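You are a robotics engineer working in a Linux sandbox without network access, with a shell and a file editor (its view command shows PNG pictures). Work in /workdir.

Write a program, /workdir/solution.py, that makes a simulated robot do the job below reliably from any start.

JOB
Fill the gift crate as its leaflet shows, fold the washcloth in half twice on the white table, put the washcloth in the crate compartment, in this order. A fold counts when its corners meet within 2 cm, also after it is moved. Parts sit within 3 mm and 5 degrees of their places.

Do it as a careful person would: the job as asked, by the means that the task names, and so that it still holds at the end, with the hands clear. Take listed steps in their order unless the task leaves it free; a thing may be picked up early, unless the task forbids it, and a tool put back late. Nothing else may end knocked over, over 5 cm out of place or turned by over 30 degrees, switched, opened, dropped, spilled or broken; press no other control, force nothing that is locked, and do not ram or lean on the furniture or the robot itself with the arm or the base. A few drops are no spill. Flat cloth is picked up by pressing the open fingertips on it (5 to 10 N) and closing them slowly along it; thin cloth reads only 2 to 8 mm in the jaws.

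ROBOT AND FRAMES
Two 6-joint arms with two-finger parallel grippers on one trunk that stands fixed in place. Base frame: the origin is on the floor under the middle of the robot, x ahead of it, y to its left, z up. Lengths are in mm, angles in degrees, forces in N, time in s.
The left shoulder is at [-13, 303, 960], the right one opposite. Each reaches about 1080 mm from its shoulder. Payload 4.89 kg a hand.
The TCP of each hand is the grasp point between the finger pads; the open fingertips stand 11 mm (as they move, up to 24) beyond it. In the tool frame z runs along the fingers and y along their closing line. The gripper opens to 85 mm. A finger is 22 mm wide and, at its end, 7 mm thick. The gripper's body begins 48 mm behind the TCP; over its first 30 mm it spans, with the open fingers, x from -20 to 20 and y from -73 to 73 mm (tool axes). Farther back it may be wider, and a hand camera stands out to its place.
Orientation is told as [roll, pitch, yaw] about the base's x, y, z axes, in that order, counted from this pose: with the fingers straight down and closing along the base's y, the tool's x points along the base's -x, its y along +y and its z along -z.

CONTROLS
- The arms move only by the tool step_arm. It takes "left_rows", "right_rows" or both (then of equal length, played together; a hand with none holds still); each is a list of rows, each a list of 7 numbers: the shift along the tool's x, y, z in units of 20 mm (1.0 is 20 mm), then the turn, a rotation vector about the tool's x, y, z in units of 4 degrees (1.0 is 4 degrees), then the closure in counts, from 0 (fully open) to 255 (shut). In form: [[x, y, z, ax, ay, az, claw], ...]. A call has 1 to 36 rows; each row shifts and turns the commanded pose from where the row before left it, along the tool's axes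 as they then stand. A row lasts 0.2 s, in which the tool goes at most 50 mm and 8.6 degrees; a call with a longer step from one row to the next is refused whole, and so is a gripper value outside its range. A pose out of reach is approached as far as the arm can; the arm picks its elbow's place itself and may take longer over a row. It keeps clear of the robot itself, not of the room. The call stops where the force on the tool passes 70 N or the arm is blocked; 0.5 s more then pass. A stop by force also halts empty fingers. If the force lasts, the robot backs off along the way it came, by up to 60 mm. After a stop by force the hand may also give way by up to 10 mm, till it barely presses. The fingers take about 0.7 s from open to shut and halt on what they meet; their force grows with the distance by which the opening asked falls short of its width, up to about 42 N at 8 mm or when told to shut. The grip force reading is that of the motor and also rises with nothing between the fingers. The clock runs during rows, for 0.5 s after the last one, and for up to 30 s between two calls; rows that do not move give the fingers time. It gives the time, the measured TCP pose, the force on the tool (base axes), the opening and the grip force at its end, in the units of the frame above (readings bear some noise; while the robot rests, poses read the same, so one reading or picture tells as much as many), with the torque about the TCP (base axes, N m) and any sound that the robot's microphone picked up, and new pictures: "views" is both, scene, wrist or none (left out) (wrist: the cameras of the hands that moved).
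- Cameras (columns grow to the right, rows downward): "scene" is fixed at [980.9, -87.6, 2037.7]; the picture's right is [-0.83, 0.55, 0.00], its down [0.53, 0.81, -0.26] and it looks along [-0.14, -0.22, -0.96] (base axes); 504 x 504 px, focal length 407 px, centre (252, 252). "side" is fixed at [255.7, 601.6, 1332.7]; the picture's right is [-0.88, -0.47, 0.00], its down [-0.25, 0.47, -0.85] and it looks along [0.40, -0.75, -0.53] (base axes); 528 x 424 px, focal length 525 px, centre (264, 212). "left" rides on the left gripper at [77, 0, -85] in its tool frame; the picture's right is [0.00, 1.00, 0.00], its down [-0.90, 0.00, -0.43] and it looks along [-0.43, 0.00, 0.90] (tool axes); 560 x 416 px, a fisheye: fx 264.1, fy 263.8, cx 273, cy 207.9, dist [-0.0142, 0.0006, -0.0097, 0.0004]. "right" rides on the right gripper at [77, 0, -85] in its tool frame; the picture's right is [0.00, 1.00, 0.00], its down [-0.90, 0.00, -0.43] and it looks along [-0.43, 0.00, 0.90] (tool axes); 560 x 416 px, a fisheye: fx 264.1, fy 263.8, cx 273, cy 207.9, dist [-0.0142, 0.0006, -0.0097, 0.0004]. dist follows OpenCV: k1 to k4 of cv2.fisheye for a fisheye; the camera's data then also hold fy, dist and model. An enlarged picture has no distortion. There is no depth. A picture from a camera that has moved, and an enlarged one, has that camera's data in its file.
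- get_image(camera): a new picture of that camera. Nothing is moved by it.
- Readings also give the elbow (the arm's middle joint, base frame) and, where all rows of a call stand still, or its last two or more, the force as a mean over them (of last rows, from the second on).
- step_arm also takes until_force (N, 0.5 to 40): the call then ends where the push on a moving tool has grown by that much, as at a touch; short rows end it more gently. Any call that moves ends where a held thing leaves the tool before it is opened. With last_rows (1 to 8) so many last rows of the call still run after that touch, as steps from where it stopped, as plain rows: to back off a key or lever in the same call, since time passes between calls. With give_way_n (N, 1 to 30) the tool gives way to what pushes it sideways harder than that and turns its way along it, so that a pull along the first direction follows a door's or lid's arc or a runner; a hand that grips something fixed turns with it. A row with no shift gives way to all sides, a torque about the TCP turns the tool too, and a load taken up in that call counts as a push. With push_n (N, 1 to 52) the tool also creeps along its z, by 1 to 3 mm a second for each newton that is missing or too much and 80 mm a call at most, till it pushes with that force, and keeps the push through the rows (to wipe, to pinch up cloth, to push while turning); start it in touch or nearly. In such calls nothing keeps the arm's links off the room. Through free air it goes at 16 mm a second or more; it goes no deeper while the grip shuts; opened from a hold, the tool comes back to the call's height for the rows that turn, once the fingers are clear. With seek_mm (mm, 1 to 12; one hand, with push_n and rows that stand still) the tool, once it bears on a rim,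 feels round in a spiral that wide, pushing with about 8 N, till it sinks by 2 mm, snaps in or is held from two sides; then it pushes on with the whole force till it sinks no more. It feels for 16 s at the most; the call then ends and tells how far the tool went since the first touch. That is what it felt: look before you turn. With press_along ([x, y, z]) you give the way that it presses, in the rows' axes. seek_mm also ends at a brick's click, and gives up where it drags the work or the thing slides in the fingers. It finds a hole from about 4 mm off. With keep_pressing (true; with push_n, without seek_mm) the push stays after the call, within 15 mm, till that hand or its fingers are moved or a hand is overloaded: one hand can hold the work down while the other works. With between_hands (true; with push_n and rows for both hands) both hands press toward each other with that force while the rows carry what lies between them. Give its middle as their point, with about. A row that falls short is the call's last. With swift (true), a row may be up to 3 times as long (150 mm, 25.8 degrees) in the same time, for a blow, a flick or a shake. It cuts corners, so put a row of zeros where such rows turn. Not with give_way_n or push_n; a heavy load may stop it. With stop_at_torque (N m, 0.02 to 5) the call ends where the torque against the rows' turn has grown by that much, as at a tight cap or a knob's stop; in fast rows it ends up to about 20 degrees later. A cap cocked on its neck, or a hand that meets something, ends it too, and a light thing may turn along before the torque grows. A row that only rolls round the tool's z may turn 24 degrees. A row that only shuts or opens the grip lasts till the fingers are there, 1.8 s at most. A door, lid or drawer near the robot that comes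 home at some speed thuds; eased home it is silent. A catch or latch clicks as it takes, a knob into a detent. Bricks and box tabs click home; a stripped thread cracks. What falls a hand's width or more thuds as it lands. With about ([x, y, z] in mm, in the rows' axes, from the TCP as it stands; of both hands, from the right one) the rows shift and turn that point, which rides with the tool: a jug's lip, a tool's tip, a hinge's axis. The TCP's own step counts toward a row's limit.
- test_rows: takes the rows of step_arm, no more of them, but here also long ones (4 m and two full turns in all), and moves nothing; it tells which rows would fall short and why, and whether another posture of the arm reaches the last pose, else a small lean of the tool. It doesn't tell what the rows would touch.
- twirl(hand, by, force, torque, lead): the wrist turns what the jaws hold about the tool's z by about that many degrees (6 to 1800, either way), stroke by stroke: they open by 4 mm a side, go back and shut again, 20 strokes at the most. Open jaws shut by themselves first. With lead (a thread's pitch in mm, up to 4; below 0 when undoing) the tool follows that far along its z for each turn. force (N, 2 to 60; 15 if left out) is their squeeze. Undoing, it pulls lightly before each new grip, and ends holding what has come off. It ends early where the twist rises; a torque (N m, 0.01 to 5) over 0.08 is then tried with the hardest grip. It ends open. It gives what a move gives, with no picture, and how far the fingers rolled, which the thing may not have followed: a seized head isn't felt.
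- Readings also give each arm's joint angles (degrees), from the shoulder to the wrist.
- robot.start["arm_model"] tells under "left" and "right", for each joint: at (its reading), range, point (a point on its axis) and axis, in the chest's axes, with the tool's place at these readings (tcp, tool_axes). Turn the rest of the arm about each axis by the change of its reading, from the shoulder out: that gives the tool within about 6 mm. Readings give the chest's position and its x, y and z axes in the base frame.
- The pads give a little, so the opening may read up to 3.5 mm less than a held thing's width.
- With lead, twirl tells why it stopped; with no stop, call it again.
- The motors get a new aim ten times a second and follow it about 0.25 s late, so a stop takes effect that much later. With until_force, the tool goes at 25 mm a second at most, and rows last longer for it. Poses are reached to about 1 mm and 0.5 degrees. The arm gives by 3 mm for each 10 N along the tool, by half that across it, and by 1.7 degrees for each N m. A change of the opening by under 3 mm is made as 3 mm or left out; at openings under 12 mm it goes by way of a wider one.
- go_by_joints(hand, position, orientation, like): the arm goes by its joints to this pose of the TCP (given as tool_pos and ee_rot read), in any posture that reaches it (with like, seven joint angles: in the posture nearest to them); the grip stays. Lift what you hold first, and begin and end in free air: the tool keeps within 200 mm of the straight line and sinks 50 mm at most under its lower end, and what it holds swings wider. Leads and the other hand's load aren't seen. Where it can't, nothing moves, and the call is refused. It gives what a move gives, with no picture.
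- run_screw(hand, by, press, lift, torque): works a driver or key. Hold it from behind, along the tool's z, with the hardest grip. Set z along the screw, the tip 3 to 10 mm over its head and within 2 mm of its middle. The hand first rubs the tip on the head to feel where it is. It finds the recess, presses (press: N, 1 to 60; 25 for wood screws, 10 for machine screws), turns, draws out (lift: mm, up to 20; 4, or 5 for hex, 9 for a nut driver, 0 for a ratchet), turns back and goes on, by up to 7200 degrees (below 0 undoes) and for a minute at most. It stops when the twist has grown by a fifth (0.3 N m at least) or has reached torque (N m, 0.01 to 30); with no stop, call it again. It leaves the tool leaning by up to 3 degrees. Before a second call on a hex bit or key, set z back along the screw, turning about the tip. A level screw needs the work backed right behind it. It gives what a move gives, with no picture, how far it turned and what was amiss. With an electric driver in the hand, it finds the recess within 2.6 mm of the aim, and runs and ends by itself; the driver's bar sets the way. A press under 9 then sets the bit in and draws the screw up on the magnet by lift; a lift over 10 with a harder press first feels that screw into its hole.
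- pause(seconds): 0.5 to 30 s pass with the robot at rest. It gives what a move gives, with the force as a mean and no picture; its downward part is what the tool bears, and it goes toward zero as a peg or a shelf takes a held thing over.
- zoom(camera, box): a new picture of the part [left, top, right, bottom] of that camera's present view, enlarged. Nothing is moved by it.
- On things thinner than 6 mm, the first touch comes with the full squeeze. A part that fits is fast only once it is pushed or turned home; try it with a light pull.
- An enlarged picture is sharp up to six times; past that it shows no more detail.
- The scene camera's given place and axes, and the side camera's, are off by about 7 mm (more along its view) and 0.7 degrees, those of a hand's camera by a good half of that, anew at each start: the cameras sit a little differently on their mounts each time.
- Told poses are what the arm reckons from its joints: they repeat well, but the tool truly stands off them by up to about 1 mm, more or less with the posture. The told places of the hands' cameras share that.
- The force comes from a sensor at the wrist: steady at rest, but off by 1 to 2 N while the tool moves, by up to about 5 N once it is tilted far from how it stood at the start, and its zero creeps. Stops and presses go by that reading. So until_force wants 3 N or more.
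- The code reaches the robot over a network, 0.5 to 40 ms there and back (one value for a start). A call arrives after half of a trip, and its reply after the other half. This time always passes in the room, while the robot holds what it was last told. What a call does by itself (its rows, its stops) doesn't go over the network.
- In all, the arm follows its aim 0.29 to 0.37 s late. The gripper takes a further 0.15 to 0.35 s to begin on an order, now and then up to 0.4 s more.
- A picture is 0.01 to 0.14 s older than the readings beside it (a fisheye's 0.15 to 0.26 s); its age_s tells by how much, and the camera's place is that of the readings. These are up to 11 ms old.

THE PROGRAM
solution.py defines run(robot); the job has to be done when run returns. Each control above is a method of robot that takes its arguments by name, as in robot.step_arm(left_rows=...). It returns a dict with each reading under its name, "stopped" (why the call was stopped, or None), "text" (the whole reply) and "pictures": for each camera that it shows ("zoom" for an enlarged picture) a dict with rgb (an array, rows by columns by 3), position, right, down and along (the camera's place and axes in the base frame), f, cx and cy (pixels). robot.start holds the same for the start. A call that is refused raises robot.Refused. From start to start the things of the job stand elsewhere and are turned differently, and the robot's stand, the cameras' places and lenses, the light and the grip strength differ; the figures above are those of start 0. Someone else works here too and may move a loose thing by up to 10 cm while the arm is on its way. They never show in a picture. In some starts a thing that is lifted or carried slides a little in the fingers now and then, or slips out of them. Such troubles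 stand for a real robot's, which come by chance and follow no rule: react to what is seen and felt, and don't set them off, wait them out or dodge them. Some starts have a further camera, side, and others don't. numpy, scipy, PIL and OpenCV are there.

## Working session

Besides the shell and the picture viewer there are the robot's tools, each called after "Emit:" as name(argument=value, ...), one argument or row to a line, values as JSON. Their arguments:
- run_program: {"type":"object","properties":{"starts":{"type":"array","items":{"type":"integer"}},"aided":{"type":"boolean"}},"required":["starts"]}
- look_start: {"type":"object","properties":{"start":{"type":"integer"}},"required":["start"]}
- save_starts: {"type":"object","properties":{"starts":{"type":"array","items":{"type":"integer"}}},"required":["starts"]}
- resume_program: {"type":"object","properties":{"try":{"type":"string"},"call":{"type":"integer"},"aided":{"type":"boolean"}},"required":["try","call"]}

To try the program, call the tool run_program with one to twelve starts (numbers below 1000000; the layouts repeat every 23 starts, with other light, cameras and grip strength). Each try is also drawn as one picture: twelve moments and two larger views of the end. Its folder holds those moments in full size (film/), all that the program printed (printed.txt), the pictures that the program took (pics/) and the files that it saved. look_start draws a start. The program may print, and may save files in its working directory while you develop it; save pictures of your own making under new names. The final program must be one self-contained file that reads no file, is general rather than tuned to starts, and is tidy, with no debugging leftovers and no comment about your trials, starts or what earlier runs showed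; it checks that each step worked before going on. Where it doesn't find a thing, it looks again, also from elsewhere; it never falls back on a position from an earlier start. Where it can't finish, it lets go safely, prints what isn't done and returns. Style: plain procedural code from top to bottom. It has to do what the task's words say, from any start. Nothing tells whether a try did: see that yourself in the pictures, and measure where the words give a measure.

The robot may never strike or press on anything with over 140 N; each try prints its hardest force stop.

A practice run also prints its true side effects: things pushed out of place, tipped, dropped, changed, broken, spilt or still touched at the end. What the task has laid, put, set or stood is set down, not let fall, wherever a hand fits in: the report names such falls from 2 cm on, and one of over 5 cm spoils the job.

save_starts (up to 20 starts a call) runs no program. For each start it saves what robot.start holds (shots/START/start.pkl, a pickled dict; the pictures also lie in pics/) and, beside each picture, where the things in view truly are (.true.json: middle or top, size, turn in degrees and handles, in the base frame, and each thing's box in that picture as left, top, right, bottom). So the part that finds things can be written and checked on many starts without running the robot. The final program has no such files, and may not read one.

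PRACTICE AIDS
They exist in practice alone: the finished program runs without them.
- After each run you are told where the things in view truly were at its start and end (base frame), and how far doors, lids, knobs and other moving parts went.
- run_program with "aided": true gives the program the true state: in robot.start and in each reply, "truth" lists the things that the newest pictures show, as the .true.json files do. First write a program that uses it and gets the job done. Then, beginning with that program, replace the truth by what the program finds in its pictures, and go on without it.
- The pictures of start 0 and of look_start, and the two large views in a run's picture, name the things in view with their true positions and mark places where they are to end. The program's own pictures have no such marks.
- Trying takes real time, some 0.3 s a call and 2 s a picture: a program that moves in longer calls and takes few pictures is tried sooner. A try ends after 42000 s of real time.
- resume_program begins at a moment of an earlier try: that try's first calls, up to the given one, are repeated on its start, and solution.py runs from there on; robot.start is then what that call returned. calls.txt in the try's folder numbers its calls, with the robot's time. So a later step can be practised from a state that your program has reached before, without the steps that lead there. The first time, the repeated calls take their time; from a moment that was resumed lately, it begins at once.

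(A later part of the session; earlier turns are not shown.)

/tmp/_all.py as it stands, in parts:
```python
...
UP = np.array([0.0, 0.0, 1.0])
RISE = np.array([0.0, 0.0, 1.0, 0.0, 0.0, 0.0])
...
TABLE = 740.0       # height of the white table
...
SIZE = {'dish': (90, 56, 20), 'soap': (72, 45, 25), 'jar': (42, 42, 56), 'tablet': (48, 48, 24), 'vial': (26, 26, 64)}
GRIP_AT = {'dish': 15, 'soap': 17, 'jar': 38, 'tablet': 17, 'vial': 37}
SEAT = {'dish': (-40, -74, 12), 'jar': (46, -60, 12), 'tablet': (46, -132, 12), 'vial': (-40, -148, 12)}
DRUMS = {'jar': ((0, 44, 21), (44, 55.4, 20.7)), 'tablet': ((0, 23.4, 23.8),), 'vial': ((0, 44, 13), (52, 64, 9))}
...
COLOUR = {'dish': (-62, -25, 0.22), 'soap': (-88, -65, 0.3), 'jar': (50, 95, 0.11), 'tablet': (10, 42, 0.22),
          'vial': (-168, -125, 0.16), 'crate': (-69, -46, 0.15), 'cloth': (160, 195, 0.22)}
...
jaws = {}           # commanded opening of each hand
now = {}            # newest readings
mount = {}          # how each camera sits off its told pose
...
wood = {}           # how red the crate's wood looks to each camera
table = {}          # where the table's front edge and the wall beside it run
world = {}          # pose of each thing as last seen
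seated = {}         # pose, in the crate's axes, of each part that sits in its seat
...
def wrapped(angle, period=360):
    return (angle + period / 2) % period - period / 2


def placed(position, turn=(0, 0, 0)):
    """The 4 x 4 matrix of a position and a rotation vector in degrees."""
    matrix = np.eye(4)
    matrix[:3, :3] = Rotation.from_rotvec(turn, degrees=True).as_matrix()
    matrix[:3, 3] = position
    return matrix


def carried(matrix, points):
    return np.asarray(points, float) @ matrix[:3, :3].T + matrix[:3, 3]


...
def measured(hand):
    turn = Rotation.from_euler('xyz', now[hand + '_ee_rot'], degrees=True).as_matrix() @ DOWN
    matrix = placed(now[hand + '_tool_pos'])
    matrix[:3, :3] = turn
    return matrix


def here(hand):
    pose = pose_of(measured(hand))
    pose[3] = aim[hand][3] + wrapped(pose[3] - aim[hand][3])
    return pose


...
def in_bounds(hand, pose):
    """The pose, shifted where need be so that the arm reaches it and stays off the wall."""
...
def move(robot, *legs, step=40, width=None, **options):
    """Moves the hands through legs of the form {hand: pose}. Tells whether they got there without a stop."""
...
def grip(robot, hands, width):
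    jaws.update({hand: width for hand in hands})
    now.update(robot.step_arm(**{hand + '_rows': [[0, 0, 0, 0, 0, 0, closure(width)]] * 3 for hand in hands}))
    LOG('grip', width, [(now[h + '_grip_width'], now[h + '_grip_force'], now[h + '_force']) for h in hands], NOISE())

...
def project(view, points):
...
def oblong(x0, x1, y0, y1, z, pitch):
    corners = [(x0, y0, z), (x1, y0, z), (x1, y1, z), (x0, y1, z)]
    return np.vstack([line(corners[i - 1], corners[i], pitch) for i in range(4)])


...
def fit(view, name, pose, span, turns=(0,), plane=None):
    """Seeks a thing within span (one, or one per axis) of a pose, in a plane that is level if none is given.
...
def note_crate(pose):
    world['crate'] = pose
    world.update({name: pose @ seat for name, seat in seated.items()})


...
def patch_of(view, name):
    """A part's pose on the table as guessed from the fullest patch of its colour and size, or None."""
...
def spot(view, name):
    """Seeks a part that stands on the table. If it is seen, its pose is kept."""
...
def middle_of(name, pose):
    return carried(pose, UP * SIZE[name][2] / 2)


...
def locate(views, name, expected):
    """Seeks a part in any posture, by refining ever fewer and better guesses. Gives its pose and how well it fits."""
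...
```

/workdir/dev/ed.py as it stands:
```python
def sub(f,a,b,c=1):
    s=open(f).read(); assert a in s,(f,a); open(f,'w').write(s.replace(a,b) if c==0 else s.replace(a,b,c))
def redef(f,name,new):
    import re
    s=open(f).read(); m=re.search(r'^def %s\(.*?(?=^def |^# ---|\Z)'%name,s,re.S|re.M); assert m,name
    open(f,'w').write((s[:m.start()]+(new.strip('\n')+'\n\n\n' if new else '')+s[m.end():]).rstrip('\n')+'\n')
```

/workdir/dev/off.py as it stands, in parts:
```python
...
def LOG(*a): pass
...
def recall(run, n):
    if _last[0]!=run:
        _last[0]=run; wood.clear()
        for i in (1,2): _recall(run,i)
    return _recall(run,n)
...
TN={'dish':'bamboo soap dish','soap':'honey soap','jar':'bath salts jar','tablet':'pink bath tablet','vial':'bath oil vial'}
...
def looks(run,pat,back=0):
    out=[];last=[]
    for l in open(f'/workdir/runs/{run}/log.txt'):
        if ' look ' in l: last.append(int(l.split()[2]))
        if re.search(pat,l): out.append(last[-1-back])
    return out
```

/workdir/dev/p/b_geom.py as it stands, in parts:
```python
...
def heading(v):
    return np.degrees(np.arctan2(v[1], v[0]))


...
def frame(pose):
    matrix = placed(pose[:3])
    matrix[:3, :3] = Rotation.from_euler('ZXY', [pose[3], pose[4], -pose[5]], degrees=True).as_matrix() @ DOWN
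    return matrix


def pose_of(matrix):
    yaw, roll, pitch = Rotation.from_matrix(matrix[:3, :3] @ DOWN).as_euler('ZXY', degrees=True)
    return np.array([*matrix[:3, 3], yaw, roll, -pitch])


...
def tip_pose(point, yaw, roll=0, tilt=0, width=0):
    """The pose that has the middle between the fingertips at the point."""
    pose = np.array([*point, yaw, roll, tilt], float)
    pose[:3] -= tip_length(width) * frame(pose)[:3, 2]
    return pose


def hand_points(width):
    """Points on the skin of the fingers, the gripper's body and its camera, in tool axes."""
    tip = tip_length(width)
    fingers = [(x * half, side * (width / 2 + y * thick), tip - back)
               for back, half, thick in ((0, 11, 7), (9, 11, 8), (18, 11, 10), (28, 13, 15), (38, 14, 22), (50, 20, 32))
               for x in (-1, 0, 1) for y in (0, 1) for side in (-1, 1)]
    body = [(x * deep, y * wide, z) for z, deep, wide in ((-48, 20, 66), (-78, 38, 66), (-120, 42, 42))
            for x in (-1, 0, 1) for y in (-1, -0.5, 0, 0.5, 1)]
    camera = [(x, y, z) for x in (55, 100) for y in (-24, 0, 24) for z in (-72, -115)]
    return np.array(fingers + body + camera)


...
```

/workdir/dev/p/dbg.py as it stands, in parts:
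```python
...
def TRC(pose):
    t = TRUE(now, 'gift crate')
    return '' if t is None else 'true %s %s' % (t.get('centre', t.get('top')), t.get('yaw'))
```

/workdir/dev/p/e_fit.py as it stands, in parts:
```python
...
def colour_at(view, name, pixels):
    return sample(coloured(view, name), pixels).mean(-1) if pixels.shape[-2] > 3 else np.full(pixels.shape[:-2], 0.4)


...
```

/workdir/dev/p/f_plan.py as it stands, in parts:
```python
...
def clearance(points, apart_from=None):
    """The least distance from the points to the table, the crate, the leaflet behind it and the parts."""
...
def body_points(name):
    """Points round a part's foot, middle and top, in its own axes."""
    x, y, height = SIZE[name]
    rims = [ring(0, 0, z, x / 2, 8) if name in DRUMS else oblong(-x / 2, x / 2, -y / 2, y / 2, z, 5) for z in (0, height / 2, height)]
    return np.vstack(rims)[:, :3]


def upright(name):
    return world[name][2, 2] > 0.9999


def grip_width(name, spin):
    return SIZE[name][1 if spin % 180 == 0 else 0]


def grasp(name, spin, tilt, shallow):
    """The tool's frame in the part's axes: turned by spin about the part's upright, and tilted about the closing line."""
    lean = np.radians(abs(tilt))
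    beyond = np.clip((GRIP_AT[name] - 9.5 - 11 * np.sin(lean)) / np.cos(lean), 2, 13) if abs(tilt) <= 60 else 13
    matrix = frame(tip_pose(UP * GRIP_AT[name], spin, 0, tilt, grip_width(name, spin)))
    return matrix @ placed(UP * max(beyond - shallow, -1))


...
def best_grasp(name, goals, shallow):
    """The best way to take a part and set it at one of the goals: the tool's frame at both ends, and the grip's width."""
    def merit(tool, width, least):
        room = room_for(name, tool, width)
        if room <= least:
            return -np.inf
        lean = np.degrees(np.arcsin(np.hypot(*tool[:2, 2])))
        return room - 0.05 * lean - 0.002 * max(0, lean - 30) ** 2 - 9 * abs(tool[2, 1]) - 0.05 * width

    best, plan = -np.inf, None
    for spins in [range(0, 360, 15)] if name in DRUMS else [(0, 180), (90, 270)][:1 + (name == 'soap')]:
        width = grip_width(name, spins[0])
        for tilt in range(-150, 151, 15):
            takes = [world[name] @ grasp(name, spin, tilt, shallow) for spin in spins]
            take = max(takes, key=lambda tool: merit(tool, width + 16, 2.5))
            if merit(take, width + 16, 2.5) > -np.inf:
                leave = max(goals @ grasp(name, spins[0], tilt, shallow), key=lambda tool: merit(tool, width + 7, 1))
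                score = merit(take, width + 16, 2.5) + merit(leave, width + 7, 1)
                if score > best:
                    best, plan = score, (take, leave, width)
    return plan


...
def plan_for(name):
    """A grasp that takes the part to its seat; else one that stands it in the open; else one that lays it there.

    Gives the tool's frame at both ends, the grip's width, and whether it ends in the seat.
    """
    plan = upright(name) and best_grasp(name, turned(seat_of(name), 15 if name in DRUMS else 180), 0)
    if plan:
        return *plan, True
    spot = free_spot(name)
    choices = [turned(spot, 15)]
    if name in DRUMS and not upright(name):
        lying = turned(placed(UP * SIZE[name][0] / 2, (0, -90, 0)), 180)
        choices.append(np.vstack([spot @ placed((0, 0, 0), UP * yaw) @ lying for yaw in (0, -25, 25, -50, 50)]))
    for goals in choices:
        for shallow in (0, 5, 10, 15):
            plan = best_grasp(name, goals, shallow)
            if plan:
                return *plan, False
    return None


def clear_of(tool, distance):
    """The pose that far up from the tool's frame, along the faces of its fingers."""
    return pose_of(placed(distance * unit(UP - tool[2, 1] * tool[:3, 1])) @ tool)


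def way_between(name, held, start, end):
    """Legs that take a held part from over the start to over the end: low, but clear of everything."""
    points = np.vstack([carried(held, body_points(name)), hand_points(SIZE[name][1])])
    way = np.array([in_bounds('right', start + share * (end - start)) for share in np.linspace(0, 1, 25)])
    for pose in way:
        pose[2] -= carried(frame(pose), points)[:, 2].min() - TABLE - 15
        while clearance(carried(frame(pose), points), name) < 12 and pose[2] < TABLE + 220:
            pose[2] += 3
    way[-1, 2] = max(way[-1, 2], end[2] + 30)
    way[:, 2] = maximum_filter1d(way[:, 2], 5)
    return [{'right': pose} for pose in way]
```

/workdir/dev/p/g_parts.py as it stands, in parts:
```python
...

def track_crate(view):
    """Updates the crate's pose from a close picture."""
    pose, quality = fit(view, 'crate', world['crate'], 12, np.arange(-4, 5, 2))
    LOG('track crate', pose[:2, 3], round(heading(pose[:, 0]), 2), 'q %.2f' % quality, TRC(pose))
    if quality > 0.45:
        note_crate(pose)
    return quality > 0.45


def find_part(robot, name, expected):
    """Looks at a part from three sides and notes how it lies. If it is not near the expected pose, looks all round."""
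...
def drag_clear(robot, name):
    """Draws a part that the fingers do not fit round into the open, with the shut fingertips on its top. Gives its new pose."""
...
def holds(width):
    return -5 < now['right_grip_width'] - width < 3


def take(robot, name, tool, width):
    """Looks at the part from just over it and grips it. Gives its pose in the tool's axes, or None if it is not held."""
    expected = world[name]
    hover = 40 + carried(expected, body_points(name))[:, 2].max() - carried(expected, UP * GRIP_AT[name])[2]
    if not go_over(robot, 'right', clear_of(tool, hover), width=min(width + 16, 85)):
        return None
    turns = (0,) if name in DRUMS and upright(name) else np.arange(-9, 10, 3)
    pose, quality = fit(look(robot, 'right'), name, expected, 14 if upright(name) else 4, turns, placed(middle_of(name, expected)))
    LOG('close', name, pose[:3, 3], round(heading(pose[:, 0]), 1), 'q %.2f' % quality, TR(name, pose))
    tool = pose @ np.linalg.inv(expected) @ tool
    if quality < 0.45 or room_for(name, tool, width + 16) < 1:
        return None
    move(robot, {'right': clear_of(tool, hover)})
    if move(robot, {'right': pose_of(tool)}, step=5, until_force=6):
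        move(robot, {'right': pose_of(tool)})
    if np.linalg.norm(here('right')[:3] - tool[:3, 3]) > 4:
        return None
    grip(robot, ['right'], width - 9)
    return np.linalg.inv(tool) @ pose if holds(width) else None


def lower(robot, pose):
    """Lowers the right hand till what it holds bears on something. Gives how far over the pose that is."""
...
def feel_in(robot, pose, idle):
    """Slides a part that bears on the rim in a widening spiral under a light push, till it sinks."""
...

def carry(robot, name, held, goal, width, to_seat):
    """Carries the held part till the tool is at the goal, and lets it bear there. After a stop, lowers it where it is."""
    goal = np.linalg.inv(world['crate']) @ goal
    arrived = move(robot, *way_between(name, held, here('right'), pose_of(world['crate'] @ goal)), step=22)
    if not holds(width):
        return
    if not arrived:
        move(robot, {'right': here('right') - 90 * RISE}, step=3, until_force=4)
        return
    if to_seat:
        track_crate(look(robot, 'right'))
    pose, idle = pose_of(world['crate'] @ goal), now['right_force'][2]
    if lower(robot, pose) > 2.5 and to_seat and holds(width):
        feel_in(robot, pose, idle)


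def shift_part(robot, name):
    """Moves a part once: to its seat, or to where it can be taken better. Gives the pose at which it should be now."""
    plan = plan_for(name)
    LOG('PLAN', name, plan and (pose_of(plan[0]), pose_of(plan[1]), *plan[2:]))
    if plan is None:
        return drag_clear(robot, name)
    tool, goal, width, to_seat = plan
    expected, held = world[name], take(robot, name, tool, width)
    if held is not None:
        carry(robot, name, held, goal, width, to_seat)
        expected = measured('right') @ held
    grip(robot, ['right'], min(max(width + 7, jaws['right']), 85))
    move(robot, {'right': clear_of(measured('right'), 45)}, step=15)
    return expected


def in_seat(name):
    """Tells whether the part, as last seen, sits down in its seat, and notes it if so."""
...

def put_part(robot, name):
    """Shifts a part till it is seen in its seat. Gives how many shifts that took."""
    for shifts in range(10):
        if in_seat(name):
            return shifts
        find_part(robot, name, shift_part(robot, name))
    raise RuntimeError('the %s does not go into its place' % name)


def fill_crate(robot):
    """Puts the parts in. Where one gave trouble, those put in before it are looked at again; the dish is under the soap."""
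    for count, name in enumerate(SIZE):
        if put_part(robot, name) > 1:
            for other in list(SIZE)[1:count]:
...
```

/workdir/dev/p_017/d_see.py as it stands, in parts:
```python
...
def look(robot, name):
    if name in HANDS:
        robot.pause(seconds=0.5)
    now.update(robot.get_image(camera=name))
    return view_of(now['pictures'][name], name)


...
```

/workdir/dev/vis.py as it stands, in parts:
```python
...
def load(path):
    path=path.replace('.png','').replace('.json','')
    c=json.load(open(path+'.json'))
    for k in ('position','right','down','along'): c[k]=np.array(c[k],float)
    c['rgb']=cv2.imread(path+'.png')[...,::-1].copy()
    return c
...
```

```bash
cd /workdir/dev; cat > /tmp/a.py <<'E'
exec(open('/workdir/dev/off.py').read())
for run in sorted(glob.glob('/workdir/runs/01[38]_*')):
    fs=sorted(glob.glob(run+'/v/*.pkl'))
    for f in fs[::-1][:6]:
        T={t['name']:t for t in pickle.load(open(f,'rb'))[1].get('truth',[])}
        if all(n in T for n in ('gift crate','honey soap','bamboo soap dish')): break
    else: continue
    c=T['gift crate']; C=np.linalg.inv(placed([*c['centre'][:2],740],(0,0,c['yaw']+90)))
    print(run[-11:],' '.join('%s %s %.0f'%(n[:2],(carried(C,T[m]['centre'])-[*SEAT[n if n!='soap' else 'dish'][:2],0]).round(0).astype(int),wrapped(T[m]['yaw']-c['yaw'],180)*(n not in DRUMS)) for n,m in TN.items() if m in T))
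E
python3 /tmp/a.py; grep -h "SEATED soap" /workdir/runs/018*/log.txt | cut -d' ' -f4- | tr '\n' ';'
```

```text
013_start23 di [ 0  1 22] 0 so [-32  24  44] 0 ja [-4 -4 39] -0 ta [ 2  1 24] 0 vi [-93 -18  32] -0
013_start24 di [-1  0 22] 0 so [-41  12  46] 2 ja [ -96 -200   21] 0 ta [-176 -129   12] -0 vi [-146  123   32] 0
013_start25 di [-9  7 29] -2 so [-125  -63   12] -7 ja [-1  0 40] -0 ta [-21   8  31] -0 vi [-10  -6  39] 0
013_start26 di [ 1  1 22] 1 so [-95  58  22] 2 ja [-219   -6   28] -0 ta [-1  0 24] 0 vi [-16 -11  32] 0
013_start27 di [-4 -7 29] 1 so [-4 -6 45] 1 ja [-90 -93  40] 0 ta [-3  0 28] 0 vi [-126   35   13] 0
013_start28 di [ 1  1 22] 0 so [-87 -66  12] -9 ja [12  8 38] 0 ta [-32  67  42] -0 vi [-95 -55  32] -0
013_start29 di [ 1 -2 22] 0 so [-39  14  46] -2 ja [ 12 -33  40] -0 ta [-37  30  42] 0 vi [28 -6 32] -0
013_start30 di [-1  0 22] -1 so [-26  34  44] -8 ja [-40 -59  40] 0 ta [ 0 -1 24] -0 vi [21 -9 32] -0
013_start31 di [-124   57   23] 8 so [-126   63   38] 8 ja [-55  80  34] 0 ta [-85 -21  37] 0 vi [-114   87   13] 0
013_start32 di [ 0  0 22] 1 so [ 0  0 38] 2 ja [-62 -66  64] 0 ta [-25  40  42] 0 vi [ 33 -13  32] 0
013_start33 di [ 1  1 22] 0 so [-103    2   12] 0 ja [-78 101  27] 0 ta [-134   73   44] 0 vi [-10  -4  31] 0
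013_start34 di [-41 -46  39] -1 so [-103  -80   12] -2 ja [ -9 -32  40] 0 ta [22 -3 31] -0 vi [23 11 51] -0
018_start69 di [ 0 -1 22] 0 so [ 0 -1 38] 1 ja [ 0  1 40] -0 ta [ 0  0 24] 0 vi [ 1  1 44] -0
018_start70 di [ -7 154  16] -3 so [-132  155   12] 7 ja [ -59 -204   28] -0 ta [-177 -129   12] -0 vi [-147  123   32] 0
018_start71 di [ 1  1 22] 0 so [ 2  2 38] 0 ja [ 0  0 40] -0 ta [ 0  0 24] 0 vi [-40  93  32] 0
018_start72 di [-120  208   10] -7 so [-186  226   12] 73 ja [-221   42   28] 0 ta [-138 -119   12] 0 vi [-113  -22   32] -0
018_start73 di [-1  0 22] 0 so [-1  0 38] 0 ja [-1  0 40] -0 ta [ 0  0 24] 0 vi [ 1 -1 44] -0
018_start74 di [ 1  1 22] 1 so [ 2  2 38] 0 ja [ 0 -1 40] 0 ta [ 2  0 24] -0 vi [ 1  1 44] 0
018_start75 di [ 1  1 22] 0 so [ 1  0 38] 1 ja [ 0  1 40] -0 ta [ 1  0 24] 0 vi [ 0  1 44] 0
018_start76 di [-1  1 22] 0 so [-1  1 38] 0 ja [ 0  0 40] -0 ta [ 0  0 24] 0 vi [-2  1 44] -0
018_start77 di [ 1  0 22] 0 so [ 2  0 38] 0 ja [ 0  0 40] 0 ta [ 0  0 24] 0 vi [-2  0 44] -0
018_start78 di [ 1  0 22] 0 so [ 1  1 38] 0 ja [-1 -1 40] -0 ta [ 0 -1 24] 0 vi [-1  1 44] -0
018_start79 di [-1 -1 22] 0 so [-1 -2 38] 0 ja [  5 -30  47] 0 ta [-243 -114   12] 0 vi [-128  -31   32] 0
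018_start80 di [-1  1 22] 0 so [-2  1 38] 0 ja [ 0  0 40] -0 ta [ 0  0 24] -0 vi [-1  1 44] -0
[0.1 0.1 1. ] 0.4;[-0.5  0.6  0.2] 0.8;[-0.6  1.  -0. ] 1.0;[ 1.1 -2.8 -0.5] -1.0;[ 0.2 -2.8  0.2] 0.1;[-0.4  0.7  0.5] 0.5;[0.  1.3 1.1] 0.3;[ 1.3 -1.1 -0.4] -0.7;[ 1.1 -0.4  0.2] -0.8;[ 0.9 -0.5  0. ] -0.2;[-0.7  0.  -0.2] 0.7;[0.5 0.7 0.4] -0.2;[-0.   0.4 -0.6] 0.3;[0.  0.4 0.2] 0.3;[ 0.7 -1.5 -0.3] 0.0;[-0.7 -1.2 -0.4] -0.3;[-1.  -1.6 -0.2] 0.1;[-2.2 -1.3 -0.2] 0.2;[-2.1 -1.3 -0.2] 0.4;[-1.1 -1.   0.8] 0.3;[-0.9 -0.1  0.6] -0.2;[-0.1  0.9 -0.3] -0.1;[-0.5  0.9 -0.2] 0.4;
```

```bash
cd /workdir/dev; cat ed.py; cat > /tmp/e.py <<'E'
import sys; sys.path.insert(0,'/workdir/dev')
from ed import *
sub('b_geom', "((0, 11, 7), (9, 11, 8), (18, 11, 10), (28, 13, 15), (38, 14, 22), (50, 20, 32))", "((0, 11, 8), (5, 11, 10), (16, 11, 12), (28, 13, 16), (38, 14, 22), (50, 20, 32))")
redef('d_see', 'coloured', '''def covered(view, points):
    """The pixels that a convex thing with these points covers."""
    outline = cv2.convexHull(np.int32(project(view, points).round()))
    return cv2.fillConvexPoly(np.zeros(view['hue'].shape, np.uint8), outline, 1) > 0


def coloured(view, name):
    """Where the picture shows a thing's colour. The crate's shaded walls look like the dish, so they are left out."""
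    low, high, least = COLOUR[name]
    mask = ((view['hue'] - low) % 360 < high - low) & (view['strength'] > least)
    if name == 'dish':
        crate = covered(view, carried(world['crate'], np.vstack([oblong(-102, 102, -182, 182, z, 20) for z in (0, 34)])[:, :3]))
        floor = covered(view, carried(world['crate'], oblong(-88, 88, -168, 168, 12, 20)[:, :3]))
        mask &= view['red'] > wood[view['name']] * np.where(floor, 1.35, np.where(crate, np.inf, 1.0))
    return mask.astype(np.float32)
''')
E
grep -n "def sub\|def redef" ed.py
```

```text
def sub(f,a,b,c=1):
    s=open(f).read(); assert a in s,(f,a); open(f,'w').write(s.replace(a,b) if c==0 else s.replace(a,b,c))
def redef(f,name,new):
    import re
    s=open(f).read(); m=re.search(r'^def %s\(.*?(?=^def |^# ---|\Z)'%name,s,re.S|re.M); assert m,name
    open(f,'w').write((s[:m.start()]+(new.strip('\n')+'\n\n\n' if new else '')+s[m.end():]).rstrip('\n')+'\n')
1:def sub(f,a,b,c=1):
3:def redef(f,name,new):
```

```bash
cd /workdir/dev; sed -i "s#^from ed import \*#from ed import *\nimport os; os.chdir('/workdir/dev/p')#; s/'b_geom'/'b_geom.py'/; s/'d_see'/'d_see.py'/" /tmp/e.py; cat >> /tmp/e.py <<'E'
redef('f_plan.py','grip_width','''def grip_width(name, spin, roll):
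    return SIZE[name][2 if roll else 1 if spin % 180 == 0 else 0]
''')
redef('f_plan.py','grasp','''def grasp(name, spin, roll, tilt, shallow):
    """The tool's frame in the part's axes. With a roll of 90 degrees the fingers close on the part's top and foot."""
    lean, height = np.radians(abs(tilt)), SIZE[name][2] / 2 if roll else GRIP_AT[name]
    beyond = 13 if roll or abs(tilt) > 60 else np.clip((height - 9.5 - 11 * np.sin(lean)) / np.cos(lean), 2, 13)
    matrix = frame(tip_pose(UP * height, spin, roll, tilt, grip_width(name, spin, roll)))
    return matrix @ placed(UP * max(beyond - shallow, -4 if roll else -1))
''')
sub('f_plan.py',"""    for spins in [range(0, 360, 15)] if name in DRUMS else [(0, 180), (90, 270)][:1 + (name == 'soap')]:
        width = grip_width(name, spins[0])
""","""    kinds = [((0, 180), 0), ((90, 270), 0)][:1 + (name == 'soap')]
    if name in DRUMS:
        kinds = [(range(0, 360, 15), roll) for roll in ((0,) if upright(name) else (0, 90))]
    for spins, roll in kinds:
        width = grip_width(name, spins[0], roll)
""")
sub('f_plan.py',"grasp(name, spin, tilt, shallow) for spin","grasp(name, spin, roll, tilt, shallow) for spin")
sub('f_plan.py',"grasp(name, spins[0], tilt, shallow)","grasp(name, spins[0], roll, tilt, shallow)")
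sub('f_plan.py',"(0, 5, 10, 15)","(0, 5, 10, 17)")
redef('f_plan.py','way_between','''def way_between(name, held, width, start, end):
    """Legs that take a held part from over the start to over the end: low, but clear even if it slides in the fingers."""
    points = np.vstack([carried(held, body_points(name)), hand_points(width)])
    way = np.array([in_bounds('right', start + share * (end - start)) for share in np.linspace(0, 1, 21)])
    for pose in way:
        pose[2] -= carried(frame(pose), points)[:, 2].min() - TABLE - 24
        while min(clearance(carried(frame(pose - sag * RISE), points), name) for sag in (0, 8, 16)) < 11 and pose[2] < TABLE + 220:
            pose[2] += 3
    way[-1, 2] = max(way[-1, 2], end[2] + 35)
    way[:, 2] = maximum_filter1d(way[:, 2], 5)
    return [{'right': pose} for pose in way]
''')
redef('g_parts.py','track_crate','''def track_crate(view):
    """Updates the crate's pose from a close picture. Tells whether it was seen."""
    for span, turn in ((12, 4), (45, 12)):
        pose, quality = fit(view, 'crate', world['crate'], span, np.arange(-turn, turn + 1, 2))
        LOG('track crate', pose[:2, 3], round(heading(pose[:, 0]), 2), 'q %.2f' % quality, TRC(pose))
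        if quality > 0.64:
            note_crate(pose)
            return True
    return False
''')
redef('g_parts.py','carry','''def carry(robot, name, held, goal, width, to_seat):
    """Carries the held part till the tool is at the goal, and lets it bear there. After a stop, lowers it where it is."""
    goal = np.linalg.inv(world['crate']) @ goal
    arrived = move(robot, *way_between(name, held, width, here('right'), pose_of(world['crate'] @ goal)), step=22)
    if not holds(width):
        return
    if not arrived:
        move(robot, {'right': here('right') - 90 * RISE}, step=3, until_force=4)
        return
    over_seat = to_seat and track_crate(look(robot, 'right'))
    pose = pose_of(world['crate'] @ goal)
    move(robot, {'right': pose + RISE * (here('right')[2] - pose[2])}, step=10)
    idle = now['right_force'][2]
    if lower(robot, pose) > 2.5 and over_seat and holds(width):
        feel_in(robot, pose, idle)
''')
redef('g_parts.py','put_part','''def put_part(robot, name):
    """Shifts a part till it is seen in its seat; drags it if two grasps in a row fail. Gives how many shifts it took."""
    in_vain = 0
    for shifts in range(14):
        if in_seat(name):
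            return shifts
        before = middle_of(name, world[name])
        plan = plan_for(name) if in_vain % 3 < 2 else None
        LOG('PLAN', name, plan and (pose_of(plan[0]), pose_of(plan[1]), *plan[2:]))
        find_part(robot, name, shift_part(robot, name, *plan) if plan else drag_clear(robot, name))
        in_vain = in_vain + 1 if np.linalg.norm(middle_of(name, world[name]) - before) < 4 else 0
    raise RuntimeError('the %s does not go into its place' % name)
''')
redef('g_parts.py','shift_part','''def shift_part(robot, name, tool, goal, width, to_seat):
    """Moves a part once: to its seat, or to where it can be taken better. Gives the pose at which it should be now."""
    expected, held = world[name], take(robot, name, tool, width)
    if held is not None:
        carry(robot, name, held, goal, width, to_seat)
        expected = measured('right') @ held
    grip(robot, ['right'], min(max(width + 7, jaws['right']), 85))
    move(robot, {'right': clear_of(measured('right'), 45)}, step=15)
    return expected
''')
E
python3 /tmp/e.py; cat > /tmp/a.py <<'E'
exec(open('/workdir/dev/off.py').read())
import time
# wide tracking
for run,pat in (('018_start79','^301.4 track'),('018_start79','^351.0 track'),('018_start73','^406.1 track')):
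    v=recall(run,looks(run,pat,int('351' in pat))[0]); t=time.time(); ok=track_crate(v); print(run,ok,world['crate'][:2,3],heading(world['crate'][:,0]),[(t['centre'],t['yaw']) for t in now['truth'] if t['name']=='gift crate'],round(time.time()-t,1))
# survey spots and others at close looks
for k in range(69,81):
    run=f'018_start{k}'; out=[]
    v=recall(run,2); _,_,w,m,_=pickle.load(open(f'/workdir/runs/{run}/v/006.pkl','rb')); world['crate']=w['crate']; mount.update(m)
    T={t['name']:t for t in now['truth']}
    for n in SIZE:
        ok=spot(v,n); out.append('%s %s'%(n[:2],'%.0f'%np.linalg.norm(world[n][:2,3]-T[TN[n]]['centre'][:2]) if ok else '--'))
    out.append('|')
    for n,l in list(zip(looks(run,' close '),[l for l in open(f'/workdir/runs/{run}/log.txt') if ' close ' in l]))[:5]:
        v=recall(run,n); nm=l.split()[2]; T={t['name']:t for t in now['truth']}
        for o in list(SIZE)[list(SIZE).index(nm)+1:]:
            p=patch_of(v,o)
            if p is None: continue
            p,q=fit(v,o,p,*((26,(0,)) if o in DRUMS else (12,np.arange(-15,16,3))))
            e=np.linalg.norm(p[:2,3]-T[TN[o]]['centre'][:2]) if TN[o] in T else 999
            if q>0.45: out.append('%s%.0f'%(o[0],e)+('(%.2f d%.0f)'%(q,np.linalg.norm(p[:2,3]-world[nm][:2,3])))*int(e>5))
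    print(k,' '.join(out))
E
python3 /tmp/a.py
```

```text
018_start79 True [ 880.31 -337.67] -1.078058783042347 [([881.0, -338.0, 757.0], -91.0)] 0.2
018_start79 True [ 881.64 -338.8 ] -0.9968655942956113 [([882.0, -338.0, 757.0], -91.0)] 0.3
018_start73 False [ 873.87 -266.15] 0.33036784903949057 [([923.0, -271.0, 757.0], -79.0)] 0.3
69 di 2 so 1 ja 1 ta 1 vi 1 | t1 v1 j0 v3 t4 v0
70 di 2 so 2 ja 2 ta 1 vi 1 | s0 s3 v2 s2 v1 s3 v1
71 di 2 so 2 ja 3 ta 2 vi 1 | s3 j2 v1 s3 j2 t2 v1 j2
72 di 1 so 1 ja -- ta 2 vi 2 | s1 s2 s2 s2
73 di 2 so 1 ja 1 ta 2 vi 1 | t2 v1 v2 t2 v1
74 di 1 so 1 ja 0 ta 1 vi 2 | s1 v1 v1 j0 t1
75 di 2 so 1 ja 1 ta 1 vi 1 | v2 v1 t1
76 di 1 so 1 ja 1 ta 0 vi 0 | j1 j0 j6(1.00 d292) t3 v1
77 di 2 so 1 ja 1 ta 1 vi 1 | t1 v1 v3 v3
78 di 3 so 0 ja 2 ta 1 vi 2 | v2 t3 v0 v1
79 di 2 so 1 ja 3 ta 1 vi 2 | s1 v3 s2 t2
80 di 1 so 1 ja 0 ta 1 vi 1 | s1 j2 t0 s4 j2 t1 j1 t1 t1 v0
```

```bash
cd /workdir/dev; cat > /tmp/e.py <<'E'
import sys; sys.path.insert(0,'/workdir/dev')
from ed import *
import os; os.chdir('/workdir/dev/p')
sub('g_parts.py',"((12, 4), (45, 12))","((12, 4), (60, 16))")
sub('g_parts.py',"""    turns = (0,) if name in DRUMS and upright(name) else np.arange(-9, 10, 3)
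    pose, quality = fit(look(robot, 'right'), name,""","""    view = look(robot, 'right')
    for other in SIZE:
        if other != name and other not in seated:
            spot(view, other)
    turns = (0,) if name in DRUMS and upright(name) else np.arange(-9, 10, 3)
    pose, quality = fit(view, name,""")
E
python3 /tmp/e.py; cat > /tmp/a.py <<'E'
exec(open('/workdir/dev/off.py').read())
import time
for run,pat in (('018_start79','^301.4 track'),('018_start79','^351.0 track'),('018_start73','^406.1 track')):
    v=recall(run,looks(run,pat,int('351' in pat))[0]); t=time.time(); ok=track_crate(v); print(run,ok,world['crate'][:2,3],heading(world['crate'][:,0]))
for run,ts in (('018_start70',('81.3','114.4','147.9')),('018_start71',('35.6','67.1','154.4','242.2','335.3')),('018_start72',('47.8','79.3'))):
    for t in ts:
        n=looks(run,'^%s located'%t)[0]; views=[recall(run,n-i) for i in (2,1,0)]
        T=next((t for t in now['truth'] if 'dish' in t['name']),None)
        p,q=locate(views,'dish',placed([700,0,740]))
        print(run,t,'q %.2f'%q,middle_of('dish',p)-T['centre'],'lean %.0f'%np.degrees(np.arccos(min(1,p[2,2]))),T['tilt'])
# plan for wedged vial
run='018_start71'; n=looks(run,'^1150.5 located')[0]; views=[recall(run,n-i) for i in (2,1,0)]
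p,q=locate(views,'vial',placed([700,0,740])); world['vial']=p; table['front']=world['crate'][0,3]-255
for nm in ('dish','soap','jar','tablet'): seated[nm]=np.linalg.inv(world['crate'])@world[nm]
t=time.time(); pl=plan_for('vial'); print(p, pl and (pose_of(pl[0]),pose_of(pl[1]),pl[2:]),time.time()-t)
E
python3 /tmp/a.py
```

```text
018_start79 True [ 880.31 -337.66] -1.0797370047634844
018_start79 True [ 881.63 -338.8 ] -0.9989502698409608
018_start73 False [ 873.87 -266.15] 0.33036784903949057
018_start70 81.3 q 0.83 [-0.9   0.89 -0.8 ] lean 31 31
018_start70 114.4 q 0.84 [-0.76  1.33 -0.14] lean 0 0
018_start70 147.9 q 0.94 [-0.83  1.   -0.64] lean 0 0
018_start71 35.6 q 0.42 [ 214.33 -256.69   80.  ] lean 23 0
018_start71 67.1 q 0.35 [ 230.16 -326.44   70.38] lean 10 0
018_start71 154.4 q 0.86 [-1.66  1.01  0.91] lean 23 23
018_start71 242.2 q 0.89 [-1.79  1.61  0.  ] lean 0 0
018_start71 335.3 q 0.95 [-1.85  1.76  0.32] lean 0 0
018_start72 47.8 q 0.83 [-0.65 -0.77  0.15] lean 33 34
018_start72 79.3 q 0.86 [ 0.61 -0.56  0.  ] lean 0 0
[[  -0.      1.     -0.    796.15]
 [   0.      0.      1.   -351.33]
 [   1.     -0.     -0.    771.67]
 [   0.      0.      0.      1.  ]] (array([ 796.01, -319.31,  792.94,    0.24,   -0.06,    0.  ]), array([ 684.18, -298.73,  774.3 ,   40.  ,    0.  ,    0.  ]), (64, False)) 1.7734332084655762
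```

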